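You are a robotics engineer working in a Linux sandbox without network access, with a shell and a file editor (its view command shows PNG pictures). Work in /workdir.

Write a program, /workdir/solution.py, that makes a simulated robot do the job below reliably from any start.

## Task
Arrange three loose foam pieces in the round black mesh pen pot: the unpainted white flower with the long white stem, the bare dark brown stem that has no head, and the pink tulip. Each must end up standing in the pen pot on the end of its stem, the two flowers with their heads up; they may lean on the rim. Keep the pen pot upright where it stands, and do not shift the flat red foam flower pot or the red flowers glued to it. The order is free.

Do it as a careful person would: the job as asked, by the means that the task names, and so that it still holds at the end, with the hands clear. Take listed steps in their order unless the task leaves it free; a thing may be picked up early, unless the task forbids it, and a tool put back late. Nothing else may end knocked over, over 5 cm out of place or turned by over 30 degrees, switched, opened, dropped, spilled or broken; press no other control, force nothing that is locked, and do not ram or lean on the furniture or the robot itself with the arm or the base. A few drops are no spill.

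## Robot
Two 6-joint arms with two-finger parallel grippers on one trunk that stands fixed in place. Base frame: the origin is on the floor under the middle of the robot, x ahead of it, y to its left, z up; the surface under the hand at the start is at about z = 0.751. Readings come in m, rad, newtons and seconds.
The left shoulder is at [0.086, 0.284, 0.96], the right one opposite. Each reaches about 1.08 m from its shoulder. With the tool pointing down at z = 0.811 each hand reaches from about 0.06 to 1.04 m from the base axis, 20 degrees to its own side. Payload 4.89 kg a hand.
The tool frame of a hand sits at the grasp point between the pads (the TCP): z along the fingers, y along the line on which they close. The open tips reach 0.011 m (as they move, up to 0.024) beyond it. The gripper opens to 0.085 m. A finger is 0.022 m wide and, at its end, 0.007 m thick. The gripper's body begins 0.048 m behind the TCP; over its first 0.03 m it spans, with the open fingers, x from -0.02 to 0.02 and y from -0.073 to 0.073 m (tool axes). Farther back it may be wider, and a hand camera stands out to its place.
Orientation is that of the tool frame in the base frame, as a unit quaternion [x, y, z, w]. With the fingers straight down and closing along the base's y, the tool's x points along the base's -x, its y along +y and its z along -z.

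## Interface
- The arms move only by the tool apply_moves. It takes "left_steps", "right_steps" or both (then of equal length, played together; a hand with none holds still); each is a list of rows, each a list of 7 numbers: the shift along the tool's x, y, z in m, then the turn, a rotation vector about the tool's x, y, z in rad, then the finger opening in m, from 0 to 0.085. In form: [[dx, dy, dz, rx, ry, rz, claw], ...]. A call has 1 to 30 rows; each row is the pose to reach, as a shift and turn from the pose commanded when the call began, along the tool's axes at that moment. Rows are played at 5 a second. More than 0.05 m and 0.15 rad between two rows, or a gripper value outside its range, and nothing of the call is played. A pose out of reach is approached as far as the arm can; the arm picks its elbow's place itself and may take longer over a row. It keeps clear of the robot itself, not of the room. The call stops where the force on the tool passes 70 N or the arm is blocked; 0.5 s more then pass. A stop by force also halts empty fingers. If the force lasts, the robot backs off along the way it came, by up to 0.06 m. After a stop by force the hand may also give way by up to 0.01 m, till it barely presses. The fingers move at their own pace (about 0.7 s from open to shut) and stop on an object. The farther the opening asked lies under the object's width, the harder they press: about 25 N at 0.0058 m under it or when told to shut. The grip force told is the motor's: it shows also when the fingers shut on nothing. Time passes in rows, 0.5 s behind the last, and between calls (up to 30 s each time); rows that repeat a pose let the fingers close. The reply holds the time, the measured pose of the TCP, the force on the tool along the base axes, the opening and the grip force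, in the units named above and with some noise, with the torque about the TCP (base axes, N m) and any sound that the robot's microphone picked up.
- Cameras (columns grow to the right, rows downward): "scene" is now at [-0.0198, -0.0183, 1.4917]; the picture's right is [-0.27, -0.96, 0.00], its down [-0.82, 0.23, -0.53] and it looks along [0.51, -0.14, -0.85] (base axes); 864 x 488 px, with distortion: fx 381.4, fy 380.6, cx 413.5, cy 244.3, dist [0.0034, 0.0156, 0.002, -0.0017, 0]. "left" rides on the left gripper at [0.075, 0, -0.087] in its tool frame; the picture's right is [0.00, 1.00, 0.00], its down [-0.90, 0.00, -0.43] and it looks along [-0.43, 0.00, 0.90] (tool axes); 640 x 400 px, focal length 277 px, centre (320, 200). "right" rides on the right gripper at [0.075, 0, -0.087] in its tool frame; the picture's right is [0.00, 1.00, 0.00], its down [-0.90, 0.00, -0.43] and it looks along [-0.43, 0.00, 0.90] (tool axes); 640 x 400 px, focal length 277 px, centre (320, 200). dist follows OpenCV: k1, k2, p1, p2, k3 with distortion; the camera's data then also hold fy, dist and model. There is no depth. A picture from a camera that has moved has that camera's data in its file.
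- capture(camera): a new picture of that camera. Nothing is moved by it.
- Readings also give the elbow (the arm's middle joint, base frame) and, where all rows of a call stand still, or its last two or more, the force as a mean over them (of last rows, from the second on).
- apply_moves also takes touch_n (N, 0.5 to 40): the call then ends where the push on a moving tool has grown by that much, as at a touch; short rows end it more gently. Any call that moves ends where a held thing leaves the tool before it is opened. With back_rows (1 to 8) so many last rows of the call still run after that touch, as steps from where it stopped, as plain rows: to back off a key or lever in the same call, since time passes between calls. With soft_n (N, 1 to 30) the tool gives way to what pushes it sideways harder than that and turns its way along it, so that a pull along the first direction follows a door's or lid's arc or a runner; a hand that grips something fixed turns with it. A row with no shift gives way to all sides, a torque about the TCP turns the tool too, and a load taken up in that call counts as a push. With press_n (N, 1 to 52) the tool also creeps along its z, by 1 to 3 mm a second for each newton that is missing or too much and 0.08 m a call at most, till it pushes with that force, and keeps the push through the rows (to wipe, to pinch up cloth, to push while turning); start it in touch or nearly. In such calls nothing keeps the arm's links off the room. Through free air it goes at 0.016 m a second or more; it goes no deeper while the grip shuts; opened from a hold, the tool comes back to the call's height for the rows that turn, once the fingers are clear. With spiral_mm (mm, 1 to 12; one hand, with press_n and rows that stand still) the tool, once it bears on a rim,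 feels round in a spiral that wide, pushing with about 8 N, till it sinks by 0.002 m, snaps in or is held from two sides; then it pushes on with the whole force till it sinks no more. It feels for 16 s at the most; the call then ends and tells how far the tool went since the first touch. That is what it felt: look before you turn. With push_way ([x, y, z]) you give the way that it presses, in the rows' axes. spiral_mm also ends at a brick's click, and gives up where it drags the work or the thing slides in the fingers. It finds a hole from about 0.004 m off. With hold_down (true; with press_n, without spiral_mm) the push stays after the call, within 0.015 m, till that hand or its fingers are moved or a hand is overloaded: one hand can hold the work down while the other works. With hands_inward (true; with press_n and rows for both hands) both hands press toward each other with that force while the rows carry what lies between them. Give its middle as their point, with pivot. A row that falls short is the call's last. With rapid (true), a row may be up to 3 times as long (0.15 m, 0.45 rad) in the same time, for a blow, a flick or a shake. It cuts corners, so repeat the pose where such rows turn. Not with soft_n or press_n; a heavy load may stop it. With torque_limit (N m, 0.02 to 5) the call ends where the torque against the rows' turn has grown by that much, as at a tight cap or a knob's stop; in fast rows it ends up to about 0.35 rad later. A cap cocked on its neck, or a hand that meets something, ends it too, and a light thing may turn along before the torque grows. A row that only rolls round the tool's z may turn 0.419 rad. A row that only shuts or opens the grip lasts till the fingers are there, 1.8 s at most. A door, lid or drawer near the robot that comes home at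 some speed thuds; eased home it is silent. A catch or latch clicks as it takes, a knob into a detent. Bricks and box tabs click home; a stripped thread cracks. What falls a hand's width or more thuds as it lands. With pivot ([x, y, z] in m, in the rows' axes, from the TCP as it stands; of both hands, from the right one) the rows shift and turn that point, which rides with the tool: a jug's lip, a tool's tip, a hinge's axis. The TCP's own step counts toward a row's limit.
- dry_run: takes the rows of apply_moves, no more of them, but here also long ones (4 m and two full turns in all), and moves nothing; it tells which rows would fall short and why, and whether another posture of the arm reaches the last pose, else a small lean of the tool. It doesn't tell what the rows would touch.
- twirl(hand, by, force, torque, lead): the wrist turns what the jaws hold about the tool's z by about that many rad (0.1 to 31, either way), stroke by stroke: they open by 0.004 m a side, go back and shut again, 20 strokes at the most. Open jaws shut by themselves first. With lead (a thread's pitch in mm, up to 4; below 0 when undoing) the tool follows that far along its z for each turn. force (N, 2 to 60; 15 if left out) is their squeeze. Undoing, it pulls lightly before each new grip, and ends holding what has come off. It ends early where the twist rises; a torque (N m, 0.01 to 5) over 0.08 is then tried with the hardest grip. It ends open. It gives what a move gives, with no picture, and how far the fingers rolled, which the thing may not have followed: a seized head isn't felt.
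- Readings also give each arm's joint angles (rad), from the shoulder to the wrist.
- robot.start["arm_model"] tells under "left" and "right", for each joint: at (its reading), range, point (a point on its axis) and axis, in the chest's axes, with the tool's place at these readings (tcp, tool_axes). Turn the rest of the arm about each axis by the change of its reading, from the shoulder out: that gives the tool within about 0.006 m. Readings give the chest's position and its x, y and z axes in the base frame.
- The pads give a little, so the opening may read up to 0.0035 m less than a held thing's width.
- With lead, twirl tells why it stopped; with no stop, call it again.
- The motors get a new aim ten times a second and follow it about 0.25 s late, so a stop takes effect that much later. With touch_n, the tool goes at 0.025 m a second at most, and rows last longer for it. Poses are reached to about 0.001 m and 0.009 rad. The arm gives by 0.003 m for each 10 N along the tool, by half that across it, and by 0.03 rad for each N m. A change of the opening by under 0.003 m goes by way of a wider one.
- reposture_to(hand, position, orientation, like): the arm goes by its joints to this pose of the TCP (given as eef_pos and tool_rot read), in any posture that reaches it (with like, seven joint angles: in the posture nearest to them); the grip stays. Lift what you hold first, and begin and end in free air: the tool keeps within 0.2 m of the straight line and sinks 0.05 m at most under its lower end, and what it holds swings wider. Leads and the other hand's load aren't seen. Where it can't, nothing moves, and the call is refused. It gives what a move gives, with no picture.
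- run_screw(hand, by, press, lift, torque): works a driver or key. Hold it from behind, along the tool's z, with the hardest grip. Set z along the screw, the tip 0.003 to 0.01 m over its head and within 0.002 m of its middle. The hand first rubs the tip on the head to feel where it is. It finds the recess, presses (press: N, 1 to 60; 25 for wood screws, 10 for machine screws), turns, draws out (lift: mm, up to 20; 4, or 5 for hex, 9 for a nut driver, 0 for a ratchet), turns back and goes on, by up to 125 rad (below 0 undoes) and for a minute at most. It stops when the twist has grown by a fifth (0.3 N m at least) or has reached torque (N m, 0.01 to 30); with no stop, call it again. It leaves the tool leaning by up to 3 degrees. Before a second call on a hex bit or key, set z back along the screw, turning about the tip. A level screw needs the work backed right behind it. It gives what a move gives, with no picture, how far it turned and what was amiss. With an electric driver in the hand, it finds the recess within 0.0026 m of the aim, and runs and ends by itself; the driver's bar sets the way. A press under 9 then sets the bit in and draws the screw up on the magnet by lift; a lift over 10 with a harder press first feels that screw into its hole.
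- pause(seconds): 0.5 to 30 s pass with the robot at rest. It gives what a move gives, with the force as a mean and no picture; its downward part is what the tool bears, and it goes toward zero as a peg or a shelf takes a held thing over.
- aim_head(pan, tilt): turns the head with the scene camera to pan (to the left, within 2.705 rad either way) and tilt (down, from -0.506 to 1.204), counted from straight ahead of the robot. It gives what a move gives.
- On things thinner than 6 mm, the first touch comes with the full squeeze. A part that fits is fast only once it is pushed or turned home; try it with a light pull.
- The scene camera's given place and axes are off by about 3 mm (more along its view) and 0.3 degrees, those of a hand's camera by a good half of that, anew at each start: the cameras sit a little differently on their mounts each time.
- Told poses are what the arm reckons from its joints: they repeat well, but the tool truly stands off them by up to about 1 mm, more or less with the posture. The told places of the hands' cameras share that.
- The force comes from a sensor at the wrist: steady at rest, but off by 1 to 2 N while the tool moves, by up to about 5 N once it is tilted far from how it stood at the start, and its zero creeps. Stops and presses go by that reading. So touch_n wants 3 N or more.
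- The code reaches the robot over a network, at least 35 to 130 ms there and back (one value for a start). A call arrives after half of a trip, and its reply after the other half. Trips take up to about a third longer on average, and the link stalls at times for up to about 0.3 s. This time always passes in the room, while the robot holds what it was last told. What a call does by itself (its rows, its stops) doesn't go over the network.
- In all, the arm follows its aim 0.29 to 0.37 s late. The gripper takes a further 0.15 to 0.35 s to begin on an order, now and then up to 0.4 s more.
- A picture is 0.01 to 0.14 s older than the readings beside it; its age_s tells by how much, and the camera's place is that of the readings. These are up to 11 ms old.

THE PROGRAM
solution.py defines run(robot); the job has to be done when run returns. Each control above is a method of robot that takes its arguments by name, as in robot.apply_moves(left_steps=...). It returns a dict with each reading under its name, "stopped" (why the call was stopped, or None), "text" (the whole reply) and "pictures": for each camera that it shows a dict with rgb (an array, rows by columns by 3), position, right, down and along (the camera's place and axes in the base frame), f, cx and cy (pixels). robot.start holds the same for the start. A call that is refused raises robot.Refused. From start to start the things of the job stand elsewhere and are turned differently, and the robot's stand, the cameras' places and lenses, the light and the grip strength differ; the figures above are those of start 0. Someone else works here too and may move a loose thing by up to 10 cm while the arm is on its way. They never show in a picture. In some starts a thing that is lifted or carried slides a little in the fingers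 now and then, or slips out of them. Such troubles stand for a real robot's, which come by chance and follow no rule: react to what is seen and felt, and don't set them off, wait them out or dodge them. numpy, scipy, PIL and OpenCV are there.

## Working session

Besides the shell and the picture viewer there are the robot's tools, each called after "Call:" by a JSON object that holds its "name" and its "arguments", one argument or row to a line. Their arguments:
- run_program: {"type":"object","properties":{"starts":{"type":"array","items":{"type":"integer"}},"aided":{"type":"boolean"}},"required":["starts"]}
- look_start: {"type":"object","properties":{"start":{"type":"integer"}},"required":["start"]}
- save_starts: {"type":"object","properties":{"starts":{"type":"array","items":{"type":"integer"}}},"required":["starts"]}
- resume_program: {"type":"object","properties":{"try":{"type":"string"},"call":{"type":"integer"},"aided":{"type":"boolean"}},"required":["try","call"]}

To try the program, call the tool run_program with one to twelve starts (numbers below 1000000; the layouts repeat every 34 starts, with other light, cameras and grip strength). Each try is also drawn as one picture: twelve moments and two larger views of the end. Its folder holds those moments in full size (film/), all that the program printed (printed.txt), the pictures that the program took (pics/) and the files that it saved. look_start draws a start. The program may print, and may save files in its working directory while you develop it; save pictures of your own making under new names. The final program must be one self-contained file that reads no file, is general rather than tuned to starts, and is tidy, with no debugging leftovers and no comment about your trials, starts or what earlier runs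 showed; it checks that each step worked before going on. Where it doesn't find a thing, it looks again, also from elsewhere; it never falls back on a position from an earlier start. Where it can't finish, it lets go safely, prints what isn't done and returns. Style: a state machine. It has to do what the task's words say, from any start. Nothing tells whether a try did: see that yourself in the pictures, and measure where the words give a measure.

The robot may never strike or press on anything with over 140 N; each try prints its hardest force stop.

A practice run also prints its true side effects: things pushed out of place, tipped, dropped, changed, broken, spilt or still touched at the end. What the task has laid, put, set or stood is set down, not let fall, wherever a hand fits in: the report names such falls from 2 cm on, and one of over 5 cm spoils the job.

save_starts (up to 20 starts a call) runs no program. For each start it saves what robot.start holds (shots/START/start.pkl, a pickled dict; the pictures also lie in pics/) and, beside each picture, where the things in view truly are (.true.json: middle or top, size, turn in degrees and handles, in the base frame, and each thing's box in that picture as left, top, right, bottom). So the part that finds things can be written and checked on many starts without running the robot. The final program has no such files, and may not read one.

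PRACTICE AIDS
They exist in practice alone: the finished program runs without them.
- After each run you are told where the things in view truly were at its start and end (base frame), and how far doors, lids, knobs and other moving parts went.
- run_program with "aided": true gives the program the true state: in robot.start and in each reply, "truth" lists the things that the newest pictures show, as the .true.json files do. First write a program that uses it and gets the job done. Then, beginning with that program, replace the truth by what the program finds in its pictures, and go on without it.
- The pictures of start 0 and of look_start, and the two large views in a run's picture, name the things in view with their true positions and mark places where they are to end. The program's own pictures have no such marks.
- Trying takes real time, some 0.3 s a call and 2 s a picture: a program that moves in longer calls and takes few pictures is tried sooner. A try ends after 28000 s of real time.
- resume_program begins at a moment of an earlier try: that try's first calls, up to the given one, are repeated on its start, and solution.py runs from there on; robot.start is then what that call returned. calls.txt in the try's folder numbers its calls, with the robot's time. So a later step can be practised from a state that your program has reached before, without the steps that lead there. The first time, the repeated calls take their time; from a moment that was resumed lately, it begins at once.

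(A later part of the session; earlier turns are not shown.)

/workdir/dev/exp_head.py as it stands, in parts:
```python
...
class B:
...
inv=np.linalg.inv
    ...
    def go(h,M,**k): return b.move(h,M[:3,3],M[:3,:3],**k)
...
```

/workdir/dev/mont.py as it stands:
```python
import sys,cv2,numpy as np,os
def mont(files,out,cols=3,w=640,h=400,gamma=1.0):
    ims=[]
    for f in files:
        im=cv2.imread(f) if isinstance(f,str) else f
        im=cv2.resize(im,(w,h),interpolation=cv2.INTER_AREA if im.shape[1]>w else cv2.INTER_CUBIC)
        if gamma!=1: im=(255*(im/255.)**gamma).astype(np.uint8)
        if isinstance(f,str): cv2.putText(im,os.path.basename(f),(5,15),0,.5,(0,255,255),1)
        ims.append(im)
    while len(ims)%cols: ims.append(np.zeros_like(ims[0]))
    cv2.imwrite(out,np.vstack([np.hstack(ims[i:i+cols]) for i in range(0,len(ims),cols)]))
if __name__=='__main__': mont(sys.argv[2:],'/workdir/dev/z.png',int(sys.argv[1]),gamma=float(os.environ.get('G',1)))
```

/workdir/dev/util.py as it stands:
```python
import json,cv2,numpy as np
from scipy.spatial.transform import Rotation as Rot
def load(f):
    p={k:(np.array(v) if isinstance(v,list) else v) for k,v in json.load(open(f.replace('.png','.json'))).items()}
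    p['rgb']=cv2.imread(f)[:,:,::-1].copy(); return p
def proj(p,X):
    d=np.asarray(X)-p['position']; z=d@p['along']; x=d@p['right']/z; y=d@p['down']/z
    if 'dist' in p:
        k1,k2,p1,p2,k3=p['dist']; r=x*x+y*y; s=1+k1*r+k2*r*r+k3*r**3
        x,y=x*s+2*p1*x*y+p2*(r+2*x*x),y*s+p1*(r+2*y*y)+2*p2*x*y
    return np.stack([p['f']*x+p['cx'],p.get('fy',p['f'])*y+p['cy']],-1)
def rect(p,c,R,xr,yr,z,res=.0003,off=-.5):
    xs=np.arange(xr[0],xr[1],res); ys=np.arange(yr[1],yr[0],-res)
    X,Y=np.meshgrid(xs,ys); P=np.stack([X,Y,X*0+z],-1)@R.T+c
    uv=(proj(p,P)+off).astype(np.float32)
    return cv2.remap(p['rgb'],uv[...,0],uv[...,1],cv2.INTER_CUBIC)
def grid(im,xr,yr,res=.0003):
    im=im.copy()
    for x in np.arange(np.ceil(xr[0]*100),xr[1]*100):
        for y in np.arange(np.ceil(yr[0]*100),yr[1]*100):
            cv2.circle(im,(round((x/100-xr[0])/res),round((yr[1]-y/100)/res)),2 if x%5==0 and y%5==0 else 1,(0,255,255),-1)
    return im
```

```bash
cd /workdir/dev; cat > p1_base.py <<'EOF'
"""Stand a pink tulip, a white flower and a bare brown stem in a mesh pen pot.

Each piece is found by fitting its outline to the pictures and is gripped gently by
its stem. Over the pot the free hand's camera measures how it sits in the fingers.
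It is then lowered beside the pieces already there, leant on the rim and let go.
The state machine is the class Job at the end of the file.

Lengths are in m, angles in rad, and a pose is a 4 x 4 matrix (or a stack of them).
"""
from collections import namedtuple
from itertools import product

import cv2
import numpy as np
from numpy.linalg import inv, norm
from scipy.spatial.transform import Rotation

SIDES = ("left", "right")
X, Y, Z = np.eye(3)

TABLE = 0.750
CLUTTER_TOP = TABLE + 0.105
POT_FLOOR = TABLE + 0.004
POT_RIM = TABLE + 0.098
POT_INSIDE = 0.037
POT_OUTSIDE = 0.040

WIDE_OPEN = 0.085
FINGER_HALF_WIDTH = 0.011

RANDOM = np.random.default_rng(0)


# ---------------------------------------------------------------------- geometry

def unit(v):
    return v / np.maximum(norm(v, axis=-1, keepdims=True), 1e-12)


def dot(a, b):
    return np.sum(a * b, axis=-1)


def heading(angle):
    """Level unit vector at this angle from the x axis."""
    return np.stack([np.cos(angle), np.sin(angle), np.zeros_like(angle)], -1)


def rotation(vector):
    vector = np.asarray(vector, float)
    return Rotation.from_rotvec(vector.reshape(-1, 3)).as_matrix().reshape(*vector.shape, 3)


def turn_of(poses):
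    """Rotation vector of each pose."""
    turns = Rotation.from_matrix(poses[..., :3, :3].reshape(-1, 3, 3)).as_rotvec()
    return turns.reshape(*poses.shape[:-2], 3)


def pose_of(axes, place=(0, 0, 0)):
    place = np.asarray(place, float)
    poses = np.zeros(np.broadcast_shapes(axes.shape[:-2], place.shape[:-1]) + (4, 4))
    poses[..., :3, :3], poses[..., :3, 3], poses[..., 3, 3] = axes, place, 1
    return poses


def shift(by):
    return pose_of(np.eye(3), by)


def carry(poses, points):
    """Points (n, 3) given in the frame of each pose, as (..., n, 3) in the outer frame."""
    return points @ np.swapaxes(poses[..., :3, :3], -1, -2) + poses[..., None, :3, 3]


def between(start, end, step=0.04, turn=0.12):
    """Evenly spaced poses from just after start up to end."""
    change = inv(start) @ end
    slide, twist = change[:3, 3], turn_of(change)
    count = int(max(norm(slide) / step, norm(twist) / turn)) + 1
    share = np.arange(1, count + 1)[:, None] / count
    return start @ pose_of(rotation(share * twist), share * slide)


def through(poses, step=0.04, turn=0.12):
    """A finely spaced path that starts after the first pose and visits the others."""
    return np.concatenate([between(a, b, step, turn) for a, b in zip(poses, poses[1:])])


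class Balls(namedtuple("Balls", "centres radii")):
    """A solid as a union of balls: centres (..., n, 3) and radii (n)."""

    def part(self, which):
        return Balls(self.centres[..., which, :], self.radii[which])

    def at(self, poses):
        return Balls(carry(poses, self.centres), self.radii)

    @staticmethod
    def union(solids):
        return Balls(np.concatenate([s.centres for s in solids], -2),
                     np.concatenate([s.radii for s in solids]))

    def lowest(self):
        return np.min(self.centres[..., 2] - self.radii, -1)

    def gap(self, other):
        a, b = self.centres.astype(np.float32), other.centres.astype(np.float32)
        squares = a @ np.swapaxes(-2 * b, -1, -2)
        squares += dot(a, a)[..., :, None]
        squares += dot(b, b)[..., None, :]
        apart = np.sqrt(np.abs(squares)) - other.radii.astype(np.float32)
        return np.min(apart.min(-1) - self.radii, -1)

    def gap_to_pot(self, pot):
        beside = norm(self.centres[..., :2] - pot[:2], axis=-1) - POT_OUTSIDE
        above = self.centres[..., 2] - POT_RIM
        outside = np.hypot(np.maximum(beside, 0), np.maximum(above, 0))
        return np.min(outside + np.minimum(np.maximum(beside, above), 0) - self.radii, -1)


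def climb(score, spread, rounds=14, crowd=160):
    """Maximise score(steps) near the zero step by the cross-entropy method."""
    spread = np.asarray(spread, float)
    middle, scatter = np.zeros(len(spread)), np.eye(len(spread))
    for number in range(rounds):
        tried = RANDOM.multivariate_normal(middle, scatter, crowd * (3 if number < 2 else 1))
        best = tried[np.argsort(-score(tried * spread))[:crowd // 8]]
        scatter = 0.25 * scatter + 0.75 * (best - middle).T @ (best - middle) / len(best)
        middle = best.mean(0)
    return middle * spread


# ------------------------------------------------------------------------ shapes

PALE, PAINT, PINK, MESH = range(4)      # the colour cues of a View
STALK, FOOT, TOP = range(3)             # the parts of an outline
FLIPS = pose_of(rotation(np.pi * np.array([0 * Z, Z, X, Y])))    # the last two: face down


class Shape:
    """A flat foam cut-out: x runs from foot to top, z out of the front face.

    It is given in mm: the stem as rows of (x, y, width), the head as a polygon, and the
    places for a grip as values of x.
    """

    def __init__(self, name, stem, thickness, front, grips, head=(), head_cue=PALE):
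        self.name, self.front, self.head_cue = name, front, head_cue
        self.stem = np.array(stem) / 1000
        self.head = np.array([(x, y, 0) for x, y in head]).reshape(-1, 3) / 1000
        self.thickness = thickness / 1000
        self.grips = np.array(grips) / 1000
        first, last = self.stem[[0, -1], 0]
        self.stations = np.linspace(first, last, round((last - first) / 0.01) + 1)
        self.spine = self.middle(self.stations)
        self.bend = np.sign(self.tangent(last)[1] - self.tangent(first)[1])
        self.balls = self._fill()
        self.outline = self._trace()

    def middle(self, x):
        return np.stack([x, np.interp(x, *self.stem[:, :2].T), np.zeros_like(x)], -1)

    def width(self, x):
        return np.interp(x, *self.stem[:, ::2].T)

    def tangent(self, x):
        ends = np.clip([x - 0.012, x + 0.012], *self.stem[[0, -1], 0])
        return unit(self.middle(ends[1]) - self.middle(ends[0]))

    def _fill(self):
        stalk = Balls(self.spine, self.width(self.stations) / 2)
        if not len(self.head):
            return stalk
        centre = (self.head.min(0) + self.head.max(0)) / 2
        ring = np.vstack([centre + 0.7 * (self.head[::2] - centre), centre])
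        return Balls.union([stalk, Balls(ring, np.full(len(ring), 0.013))])

    def _trace(self):
        """Outline samples: points, outward normals, room behind the edge, weights, parts."""
        samples = []
        for x, side in product(self.stations[1:-1], (1, -1)):
            out = side * np.cross(Z, self.tangent(x))
            samples.append((self.middle(x) + out * self.width(x) / 2, out, self.width(x), 1, STALK))
        ends = [(self.stations[0], -1, FOOT)] + [(self.stations[-1], 1, TOP)] * (not len(self.head))
        for (x, way, part), across in product(ends, (-0.003, 0.003)):
            samples.append((self.middle(x) + across * Y, way * self.tangent(x), 0.03, 2.5, part))
        for a, b in zip(self.head, self.head[1:]):
            count = int(norm(b - a) / 0.014) + 1
            for share in (np.arange(count) + 0.5) / count:
                samples.append((a + share * (b - a), np.cross(Z, unit(b - a)), 0.012, 0.7, TOP))
        return [np.array(column) for column in zip(*samples)]

    def probes(self, eye, focal):
        """Point pairs that straddle the edges which show from this eye (shape's frame).

        Returns inner points, outer points, the cue that should be stronger at the inner
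        one, weights and parts.
        """
        points, normals, room, weights, parts = self.outline
        in_head = (parts == TOP) & bool(len(self.head))
        face_cues = np.where(in_head, self.head_cue, self.front if eye[2] > 0 else PALE)
        flank_cues = np.where(in_head, self.head_cue, PALE)
        plain = face_cues == flank_cues
        points = points + np.copysign(self.thickness / 2, eye[2]) * Z
        rays = eye - points
        pixel = norm(rays, axis=1) / focal
        across = unit(np.cross(np.cross(Z, normals), rays))
        across *= np.where(dot(across, normals) < 0, -1, 1)[:, None]
        face = room * dot(across, normals)
        depth = self.thickness * np.abs(across[:, 2])
        flank = depth * (dot(rays, normals) > 0)
        edges = [(plain * flank, 1, face + plain * depth, face_cues),
                 (flank, 1, ~plain * flank, flank_cues),
                 (0 * flank, -1, ~plain * flank, flank_cues)]
        pairs = []
        for (offset, way, band, cues), share in product(edges, (0, 0.2, 0.42)):
            edge = points + offset[:, None] * across
            reach = way * np.maximum(share * band, 0.9 * pixel)[:, None] * across
            pairs.append((edge - reach, edge + reach, cues,
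                          weights * np.clip(band / pixel / 3 - 0.4, 0, 1), parts))
        columns = [np.concatenate(column) for column in zip(*pairs)]
        return [column[columns[3] > 0] for column in columns]


TULIP = Shape(
    "pink tulip", thickness=12, front=PAINT, head_cue=PINK, grips=(-18,),
    stem=[(-174, 27.8, 14.5), (-130, 28.7, 15), (-85, 29, 15.5), (-55, 26.9, 16),
          (-25, 22.4, 16.5), (5, 17, 17), (35, 11, 17), (65, 5.6, 17), (83, 2.9, 17)],
    head=[(86, 12.5), (93.5, 20.6), (107, 25.1), (122, 26.3), (140, 24.5), (155, 21.5),
          (172.4, 19.1), (164.3, 10.1), (172.4, -0.4), (162, -9.4), (168, -19.6),
          (157, -28.3), (160.4, -38.8), (140, -37), (122, -34), (104, -28.6), (92, -20.5),
          (84.5, -10)])
WHITE_FLOWER = Shape(
    "white flower", thickness=10, front=PALE, grips=(30, 5, 55, -15),
    stem=[(-166, -9.1, 13.5), (-130, -13.6, 13.5), (-100, -16, 13.5), (-70, -17.5, 13.5),
          (-40, -18.1, 13.5), (-10, -17.2, 13.5), (20, -14.8, 13.5), (50, -11.5, 13.5),
          (92, -6.4, 13.5)],
    head=[(92, 0.5), (96.5, 12.5), (104, 20), (119, 27), (134, 31.4), (148, 37), (125, 17),
          (163, 16.7), (132, 3.8), (149, 3), (168, -1.3), (131, -9.4), (146, -12),
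          (165.5, -19.6), (131.6, -23), (153, -37.3), (135.5, -33), (119, -32.8),
          (104, -27.4), (93.5, -14.5)])
BROWN_STEM = Shape(
    "brown stem", thickness=10, front=PAINT, grips=(55, 75, 40),
    stem=[(x, 14 * (1 - (x / 110.5) ** 2), 14.5) for x in np.linspace(-110.5, 110.5, 13)])


EOF
cat > p2_vision.py <<'EOF'
# ------------------------------------------------------------------------ vision

Match = namedtuple("Match", "score parts shown")


class View:
    """A picture as maps of colour cues, with the robot's own body blanked out.

    The cues are made of logarithms and are only compared between neighbouring points,
    so exposure, shade and colour cast cancel.
    """

    def __init__(self, picture, mount_error=(0, 0, 0), body=None):
        self.axes = np.array([picture["right"], picture["down"], picture["along"]], float)
        self.eye = np.array(picture["position"], float) + np.asarray(mount_error) @ self.axes
        self.focal = np.array([picture["f"], picture.get("fy", picture["f"])])
        self.centre = np.array([picture["cx"], picture["cy"]]) - 0.5
        self.lens = np.array(picture.get("dist", np.zeros(5)), float)
        smooth = cv2.GaussianBlur(np.asarray(picture["rgb"], np.float32), (0, 0), 0.6)
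        red, green, blue = cv2.split(np.log(smooth + 6))
        light, warm, cool = (red + green + blue) / 3, red - green, blue - green
        purple = warm + cool
        self.cues = cv2.merge([
            (0.3 * green + 0.7 * blue) / 0.55,
            (np.minimum(purple, np.maximum(1.1 - purple, 0)) - 0.12 * light) / 0.2,
            2 * np.clip((cool - 0.2 * warm + 0.14) / 0.14, 0, 1) * np.clip(5 * warm - 1.7, 0, 1),
            (blue - 0.5 * (red + green) - 0.25 * light) / 0.35])
        if body is not None:
            self._blank(body)

    def _blank(self, body, cell=4):
        rows, columns = self.cues.shape[:2]
        pixels = np.mgrid[cell / 2:columns:cell, cell / 2:rows:cell].T
        ideal = cv2.undistortPoints(((pixels - self.centre) / self.focal).reshape(-1, 1, 2),
                                    np.eye(3), self.lens)[:, 0]
        rays = unit(np.c_[ideal, np.ones(len(ideal))]) @ self.axes
        to_balls = body.centres - self.eye
        grazing = dot(to_balls, to_balls) - body.radii ** 2
        hidden = (rays @ to_balls[grazing > 0].T > np.sqrt(grazing[grazing > 0])).any(1)
        hidden = hidden.reshape(pixels.shape[:2]).astype(np.uint8)
        self.cues[cv2.resize(hidden, (columns, rows)) > 0] = np.nan

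    def pixels(self, points):
        local = ((points - self.eye) @ self.axes.T).astype(np.float32)
        depth = np.maximum(local[..., 2], 1e-4)
        x, y = np.clip(local[..., 0] / depth, -2, 2), np.clip(local[..., 1] / depth, -2, 2)
        if self.lens.any():
            k1, k2, p1, p2, k3 = self.lens.tolist()
            r2 = np.minimum(x * x + y * y, 3)
            radial = 1 + r2 * (k1 + r2 * (k2 + r2 * k3))
            x, y = (x * radial + 2 * p1 * x * y + p2 * (r2 + 2 * x * x),
                    y * radial + p1 * (r2 + 2 * y * y) + 2 * p2 * x * y)
        (fx, fy), (cx, cy) = self.focal.tolist(), self.centre.tolist()
        return fx * x + cx, fy * y + cy

    def cues_at(self, points):
        """Cues (a, b, 4) where points (a, b, 3) show; NaN where they are out of sight."""
        return cv2.remap(self.cues, *self.pixels(points), cv2.INTER_LINEAR,
                         borderValue=(np.nan,) * 4)

    def contrast(self, poses, inner, outer, cues):
        """For each pose and pair, from -1 to 1: is the cue stronger at the inner point?"""
        step = self.cues_at(carry(poses, inner)) - self.cues_at(carry(poses, outer))
        return np.tanh(step[:, np.arange(len(inner)), cues])


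def mean_shown(values, weights):
    """Weighted mean of the values that are not NaN, or NaN if too few are left."""
    shown = ~np.isnan(values)
    if weights[shown].sum() <= 0.2 * weights.sum():
        return np.nan
    return np.average(values[shown], weights=weights[shown])


def find_mount_error(picture, tool):
    """How far a hand camera sits from its told place, from the edges of the open pads."""
    (near, far), (back, tip) = (0.0443, 0.0494), (-0.0265, 0.0078)
    edges = [(y, z, way, 0) for y, way in ((near, -1), (far, 1))
             for z in np.linspace(back + 0.002, tip - 0.002, 6)]
    edges += [(y, z, 0, way) for z, way in ((back, -1.5), (tip, 2))
              for y in np.linspace(near + 0.001, far - 0.001, 4)]
    points, reach = np.array([[(FINGER_HALF_WIDTH, side * y, z), (0, side * size * dy, size * dz)]
                              for (y, z, dy, dz), side, size
                              in product(edges, (1, -1), (0.0003, 0.001))]).swapaxes(0, 1)
    view = View(picture)

    def score(errors):
        found = view.contrast(shift(-errors @ view.axes) @ tool, points - reach, points + reach, PALE)
        return np.abs(np.nan_to_num(found)).mean(1)

    errors = np.array([climb(score, (0.0015, 0.0015, 0.0025)) for _ in range(3)])
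    return errors[np.argmax(score(errors))]


def sight_piece(view, shape, centre, radius, faces):
    """Likely level poses of a shape within radius of centre and at its height, best first."""
    cell, half = 0.004, np.array([52, 14])
    ticks = np.arange(-radius - 0.2, radius + 0.2, cell, dtype=np.float32)

    def cells(points):
        return np.round(points[:, :2] / cell).astype(np.int32) + half

    def stencil(draw, points, *style):
        return draw(np.zeros(2 * half[::-1] + 1, np.float32), [cells(points)], *style)

    patterns = []
    for flip in faces:
        line = stencil(cv2.polylines, carry(flip, shape.spine), False, 1)
        ends = [(shape.stations[0], -1)] + [(shape.stations[-1], 1)] * (not len(shape.head))
        beyond = sum(stencil(cv2.polylines, carry(flip, shape.middle(x) + way * np.outer(
            (0.008, 0.03), shape.tangent(x))), False, 1) for x, way in ends)
        blob = None
        if len(shape.head):
            head = stencil(cv2.fillPoly, carry(flip, shape.head), 1)
            ring = cv2.dilate(head, np.ones((7, 7))) - cv2.dilate(head, np.ones((3, 3)))
            blob = head / head.sum() - ring / ring.sum()
        patterns.append((flip, line / line.sum(), 2 * beyond / line.sum(), blob))

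    found = []
    for yaw in np.radians(np.arange(0, 180, 3)):
        axes = rotation(yaw * Z)
        grid = centre + ticks[None, :, None] * axes[:, 0] + ticks[:, None, None] * axes[:, 1]
        cues = view.cues_at(grid)
        strips = cues[..., [PALE, PAINT]]
        ridges = np.nan_to_num(np.tanh(strips - np.maximum(np.roll(strips, 4, 0),
                                                           np.roll(strips, -4, 0))))
        head_map = cues[..., shape.head_cue]
        head_map = np.where(np.isnan(head_map), np.nan_to_num(head_map).sum()
                            / max(np.isfinite(head_map).sum(), 1), head_map).astype(np.float32)
        for flip, line, beyond, blob in patterns:
            ridge = np.maximum(ridges[..., shape.front if flip[2, 2] > 0 else PALE], 0)
            response = cv2.filter2D(ridge, -1, line - beyond)
            if blob is not None:
                response = (response + 0.15) * np.tanh(1.5 * cv2.filter2D(head_map, -1, blob)).clip(0)
            response[np.hypot(*np.meshgrid(ticks, ticks)) > radius] = 0
            _, peak, _, (column, row) = cv2.minMaxLoc(response)
            found.append((peak, pose_of(axes, grid[row, column]) @ flip))

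    best = []
    for peak, pose in sorted(found, key=lambda entry: -entry[0]):
        if peak > 0.15 and all(parted(shape, pose, other) > 0.035 for other in best):
            best.append(pose)
    return best[:3]


def parted(shape, pose, other):
    """The farthest that any point of the shape lies apart in two poses."""
    return norm(carry(pose, shape.balls.centres) - carry(other, shape.balls.centres), axis=-1).max(-1)


def probes_in(view, shape, pose):
    return shape.probes(carry(inv(pose), view.eye[None])[0], view.focal[0])


def match_piece(view, shape, pose):
    """How well the view bears out this pose: in all, by part, and the share in sight."""
    inner, outer, cues, weights, parts = probes_in(view, shape, pose)
    if not len(inner):
        return Match(0.0, np.full(3, np.nan), 0.0)
    found = view.contrast(pose[None], inner, outer, cues)[0]
    by_part = [mean_shown(found[parts == part], weights[parts == part]) for part in (STALK, FOOT, TOP)]
    return Match(np.nan_to_num(mean_shown(found, weights)), np.array(by_part),
                 np.average(~np.isnan(found), weights=weights))


def fit_piece(views, shape, guess, slide, turn, pivot=(0, 0, 0), tries=2):
    """The pose near guess whose edges suit the views best.

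    slide and turn are the expected errors along and about the shape's own axes.
    """
    spread = np.r_[np.broadcast_to(slide, 3), np.broadcast_to(turn, 3)] + 1e-6
    pivot = shift(pivot)

    def moved(pose, steps):
        return pose @ pivot @ pose_of(rotation(steps[..., 3:]), steps[..., :3]) @ inv(pivot)

    def scorer(around):
        probes = [(view, probes_in(view, shape, moved(guess, around))) for view in views]

        def score(steps):
            steps = around + steps
            poses = moved(guess, steps)
            total = -0.004 * dot(steps / spread, steps / spread)
            for view, (inner, outer, cues, weights, _) in probes:
                if len(inner):
                    found = np.nan_to_num(view.contrast(poses, inner, outer, cues), nan=0.2)
                    total += np.maximum(found, -0.2) @ weights / weights.sum()
            return total
        return score

    results = []
    for _ in range(tries):
        rough = climb(scorer(np.zeros(6)), spread, rounds=9)
        score = scorer(rough)
        fine = climb(score, np.minimum(spread / 2, (0.003, 0.002, 0.002, 0.08, 0.015, 0.015)),
                     rounds=9, crowd=96)
        results.append((score(fine[None])[0], rough + fine))
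    return moved(guess, max(results, key=lambda entry: entry[0])[1])


def pot_contrast(view, places):
    """Contrast at the edge of the pot's dark floor and on both sides of its rim."""
    ring = heading(np.linspace(0, 2 * np.pi, 28, endpoint=False))
    rim = (POT_OUTSIDE - 0.0012, POT_RIM - TABLE - 0.002)
    pairs = [((POT_OUTSIDE - reach, 0.003), (POT_OUTSIDE + 0.001 + reach, 0.003))
             for reach in (0.001, 0.004, 0.009)]
    pairs += [(rim, (rim[0] + reach, rim[1])) for reach in (-0.005, 0.003, 0.007)]
    inner, outer = (np.concatenate([radius * ring + height * Z for radius, height in side])
                    for side in zip(*pairs))
    return view.contrast(shift(places), inner, outer, MESH)


def match_pot(view, place):
    found = pot_contrast(view, place[None])[0]
    return np.nan_to_num(mean_shown(found, np.ones(len(found))))


def fit_pot(views, guess, slide):
    def score(steps):
        places = guess + steps @ [X, Y]
        return sum(np.nan_to_num(pot_contrast(view, places)).mean(1) for view in views)
    return guess + climb(score, (slide, slide), rounds=8, crowd=64) @ [X, Y]


def sight_pot(view, centre, radius):
    """Likely places of the pot within radius of centre, best first."""
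    ticks = np.arange(-radius, radius, 0.006)
    grid = np.stack(np.meshgrid(centre[0] + ticks, centre[1] + ticks, TABLE), -1)[:, :, 0]
    scores = np.concatenate([np.nan_to_num(pot_contrast(view, row)).mean(1) for row in grid])
    places, best = grid.reshape(-1, 3), []
    while len(best) < 3 and scores.max() > 0.12:
        best.append(fit_pot([view], places[np.argmax(scores)], 0.004))
        scores[norm(places - best[-1], axis=1) < 0.06] = 0
    return sorted(best, key=lambda place: -match_pot(view, place))


EOF
cat > dbg.py <<'EOF'
import sys,glob,time,pickle,json,os
sys.path.insert(0,'/workdir/dev')
for _f in sorted(glob.glob('/workdir/dev/p[0-9]_*.py')): exec(compile(open(_f).read(),_f,'exec'))
from util import load,rect,grid
from mont import mont
np.set_printoptions(precision=3,suppress=True,linewidth=200)
def draw(im,view,shape,pose,col=(0,255,0),k=1):
    pts=shape.outline[0]
    for z,c in((1,col),(-1,(0,200,255))):
        u,v=view.pixels(carry(pose,pts+z*Z*shape.thickness/2))
        for a,b in zip(u,v): cv2.circle(im,(int(((a+.5)*k-.5)*16),int(((b+.5)*k-.5)*16)),10*k,c,-1,cv2.LINE_AA,4)
def drawpot(im,view,p,k=1):
    for h in(0,.098):
        u,v=view.pixels(p+heading(np.linspace(0,6.28,20))*.04+h*Z)
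        for a,b in zip(u,v): cv2.circle(im,(int(((a+.5)*k-.5)*16),int(((b+.5)*k-.5)*16)),10*k,(255,0,255),-1,cv2.LINE_AA,4)
RT=Rotation.from_matrix([[-0.9988, -0.016, 0.0459], [0.0329, -0.918, 0.3951], [0.0358, 0.3961, 0.9175]]).as_matrix()
def shot_truth(i):
    t={}
    for c in ['scene','left','right']:
        for a in json.load(open(f'/workdir/shots/{i}/pics/000_{c}.true.json'))['things']: t[a['name']]=a
    return truth_poses(t)
def truth_poses(t):
    o={}
    a=t['foam stem'];o[BROWN_STEM]=pose_of(rotation(np.radians(a['yaw'])*Z),a['centre'])@pose_of(rotation(-.044*Z))
    a=t['unpainted foam flower'];o[WHITE_FLOWER]=pose_of(rotation(np.radians(a['yaw']+90)*Z),a['centre'])
    o[TULIP]=pose_of(RT,t['foam tulip']['centre'])
    a=t.get('pen pot');o['pot']=None if a is None else np.r_[a.get('centre',a.get('top'))[:2],TABLE]
    return o
EOF
cat > t5.py <<'EOF'
from dbg import *
for i in range(34):
    T=shot_truth(i);p=load(f'../shots/{i}/pics/000_scene.png');v=View(p);s=f'{i} ';t=time.time()
    c=sight_pot(v,[.5,0],.45)
    s+=f"pot {c[0][:2]} {None if T['pot'] is None else round(norm(c[0]-T['pot'])*1000)} {np.array([match_pot(v,a) for a in c]).round(2)} {time.time()-t:.1f}s"
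    for sh,z in((TULIP,.8),(WHITE_FLOWER,.757),(BROWN_STEM,.757)):
        t=time.time();c=sight_piece(v,sh,np.array([.5,0,z]),.65,FLIPS[:2]);t=time.time()-t
        c=[fit_piece([v],sh,a,(.005,.004,.0),(.3*(sh is TULIP),0,.04),tries=1) for a in c]
        s+=f" | {sh.name[:5]} "+' '.join(f"{min(parted(sh,a@f,T[sh]) for f in [FLIPS[0],FLIPS[3]])*1000:.0f}:{match_piece(v,sh,a).score:.2f}" for a in c)
    print(s,f'{t:.1f}s',flush=True)
EOF
python3 t5.py
```

```text
0 pot [0.358 0.102] None [0.44 0.2  0.19] 0.3s | pink  307:0.44 375:0.41 6:0.60 | white 3:0.81 605:0.54 635:0.51 | brown 254:0.53 270:0.57 283:0.57 1.5s
1 pot [0.416 0.01 ] 3 [0.37 0.19 0.19] 0.3s | pink  317:0.45 366:0.35 8:0.51 | white 6:0.91 780:0.51 659:0.39 | brown 793:0.78 310:0.52 336:0.54 1.3s
2 pot [0.49  0.219] 7 [0.3  0.19 0.17] 0.3s | pink  312:0.46 372:0.34 304:0.27 | white 4:0.89 679:0.56 694:0.40 | brown 702:0.72 795:0.81 675:0.60 1.3s
3 pot [0.443 0.107] 4 [0.38 0.22 0.21] 0.3s | pink  367:0.41 302:0.41 19:0.44 | white 6:0.92 780:0.50 584:0.28 | brown 917:0.73 927:0.71 739:0.49 1.3s
4 pot [0.461 0.091] 4 [0.39 0.22 0.19] 0.3s | pink  305:0.48 365:0.42 7:0.48 | white 2:0.86 755:0.52 762:0.51 | brown 798:0.77 794:0.78 286:0.54 1.2s
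5 pot [0.513 0.068] 5 [0.32 0.23 0.19] 0.3s | pink  314:0.45 364:0.41 10:0.54 | white 9:0.92 733:0.51 449:0.35 | brown 267:0.54 10:0.62 262:0.49 1.3s
6 pot [0.424 0.08 ] 3 [0.45 0.23 0.2 ] 0.3s | pink  306:0.46 375:0.43 9:0.59 | white 6:0.85 758:0.49 578:0.30 | brown 252:0.48 258:0.53 7:0.66 1.2s
7 pot [0.278 0.072] None [0.41 0.21 0.2 ] 0.3s | pink  311:0.51 377:0.48 11:0.50 | white 7:0.86 735:0.43 79:0.49 | brown 298:0.60 289:0.56 338:0.57 1.3s
8 pot [0.311 0.057] None [0.42 0.2  0.19] 0.3s | pink  368:0.40 306:0.44 9:0.56 | white 4:0.81 791:0.45 491:0.37 | brown 21:0.59 352:0.50 724:0.45 1.2s
9 pot [0.348 0.032] 2 [0.4  0.19 0.19] 0.3s | pink  363:0.46 303:0.43 9:0.49 | white 4:0.83 626:0.52 408:0.30 | brown 193:0.53 11:0.59 530:0.50 1.2s
10 pot [0.528 0.065] 3 [0.29 0.22 0.21] 0.3s | pink  361:0.40 307:0.40 6:0.56 | white 4:0.85 478:0.34 664:0.48 | brown 8:0.63 291:0.57 848:0.66 1.2s
11 pot [ 0.365 -0.081] 4 [0.43 0.21 0.21] 0.3s | pink  372:0.46 310:0.43 10:0.55 | white 6:0.84 793:0.50 172:0.48 | brown 250:0.60 498:0.44 248:0.49 1.2s
12 pot [0.325 0.093] None [0.39 0.19 0.19] 0.3s | pink  308:0.48 364:0.49 8:0.57 | white 4:0.93 750:0.47 553:0.37 | brown 181:0.60 169:0.56 702:0.68 1.1s
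13 pot [ 0.309 -0.005] None [0.39 0.2  0.2 ] 0.3s | pink  309:0.45 370:0.42 10:0.56 | white 5:0.84 658:0.46 445:0.38 | brown 261:0.61 7:0.62 282:0.54 1.2s
14 pot [0.403 0.158] 5 [0.42 0.21 0.19] 0.3s | pink  309:0.44 370:0.35 12:0.54 | white 7:0.81 504:0.37 535:0.40 | brown 391:0.50 372:0.53 344:0.57 1.2s
15 pot [0.405 0.089] 5 [0.44 0.18 0.18] 0.3s | pink  315:0.47 9:0.65 363:0.28 | white 9:0.82 80:0.57 566:0.50 | brown 283:0.41 6:0.67 277:0.54 1.2s
16 pot [0.44  0.128] 8 [0.28 0.19 0.17] 0.3s | pink  366:0.41 316:0.43 8:0.61 | white 3:0.80 53:0.57 773:0.49 | brown 301:0.59 7:0.64 340:0.49 1.2s
17 pot [0.406 0.049] None [0.39 0.21 0.19] 0.3s | pink  308:0.46 349:0.46 341:0.55 | white 10:0.85 11:0.85 651:0.48 | brown 218:0.49 238:0.55 715:0.61 1.3s
18 pot [0.331 0.04 ] None [0.41 0.21 0.21] 0.3s | pink  303:0.54 367:0.37 18:0.49 | white 10:0.87 738:0.49 519:0.36 | brown 329:0.66 835:0.78 307:0.54 1.3s
19 pot [0.437 0.149] 7 [0.34 0.18 0.18] 0.3s | pink  310:0.35 369:0.42 9:0.60 | white 5:0.88 73:0.48 554:0.35 | brown 251:0.62 274:0.49 7:0.66 1.4s
20 pot [0.43  0.206] 6 [0.35 0.2  0.2 ] 0.3s | pink  296:0.37 203:0.32 367:0.37 | white 2:0.82 652:0.51 71:0.52 | brown 856:0.69 925:0.59 857:0.70 1.4s
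21 pot [ 0.46  -0.147] None [0.34 0.2  0.2 ] 0.3s | pink  298:0.46 10:0.59 367:0.38 | white 5:0.90 760:0.53 782:0.47 | brown 7:0.71 335:0.53 304:0.49 1.5s
22 pot [0.51  0.221] 4 [0.32 0.24 0.23] 0.3s | pink  309:0.47 369:0.38 12:0.56 | white 4:0.89 778:0.35 513:0.37 | brown 4:0.75 341:0.49 560:0.52 2.0s
23 pot [0.385 0.   ] 5 [0.39 0.19 0.18] 0.3s | pink  312:0.42 362:0.41 11:0.50 | white 3:0.90 74:0.53 802:0.55 | brown 846:0.80 830:0.76 835:0.72 1.3s
24 pot [0.582 0.15 ] 7 [0.35 0.19 0.19] 0.3s | pink  315:0.47 371:0.39 7:0.50 | white 10:0.85 589:0.33 599:0.34 | brown 261:0.53 195:0.46 258:0.43 1.3s
25 pot [0.494 0.095] 9 [0.32 0.27 0.2 ] 0.3s | pink  301:0.40 380:0.37 9:0.52 | white 4:0.89 997:0.37 579:0.35 | brown 234:0.53 805:0.68 789:0.66 1.3s
26 pot [0.384 0.06 ] 5 [0.38 0.21 0.2 ] 0.3s | pink  297:0.48 349:0.43 7:0.54 | white 7:0.85 805:0.51 80:0.46 | brown 316:0.57 350:0.56 380:0.52 1.3s
27 pot [0.293 0.125] None [0.42 0.18 0.17] 0.3s | pink  296:0.50 364:0.44 8:0.61 | white 5:0.89 462:0.31 465:0.33 | brown 285:0.60 321:0.56 9:0.64 1.3s
28 pot [0.528 0.11 ] 4 [0.23 0.19 0.19] 0.3s | pink  12:0.49 355:0.39 304:0.41 | white 9:0.91 104:0.48 360:0.25 | brown 473:0.54 847:0.78 414:0.49 1.2s
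29 pot [0.466 0.182] 4 [0.3  0.19 0.18] 0.3s | pink  369:0.41 318:0.46 7:0.59 | white 4:0.87 194:0.43 382:0.38 | brown 5:0.60 576:0.52 332:0.46 1.2s
30 pot [0.443 0.114] 8 [0.32 0.22 0.2 ] 0.3s | pink  12:0.47 303:0.34 368:0.37 | white 8:0.90 107:0.40 322:0.35 | brown 347:0.57 370:0.42 867:0.72 1.2s
31 pot [0.283 0.015] None [0.44 0.22 0.21] 0.3s | pink  15:0.50 320:0.45 374:0.45 | white 10:0.86 80:0.52 399:0.38 | brown 384:0.55 360:0.54 428:0.50 1.2s
32 pot [0.341 0.113] None [0.39 0.21 0.19] 0.3s | pink  296:0.47 372:0.39 8:0.48 | white 3:0.83 169:0.46 686:0.50 | brown 321:0.58 288:0.56 830:0.77 1.2s
33 pot [ 0.449 -0.046] 4 [0.37 0.23 0.22] 0.3s | pink  309:0.51 372:0.46 9:0.53 | white 4:0.90 741:0.50 775:0.53 | brown 283:0.55 294:0.55 7:0.65 1.2s
```

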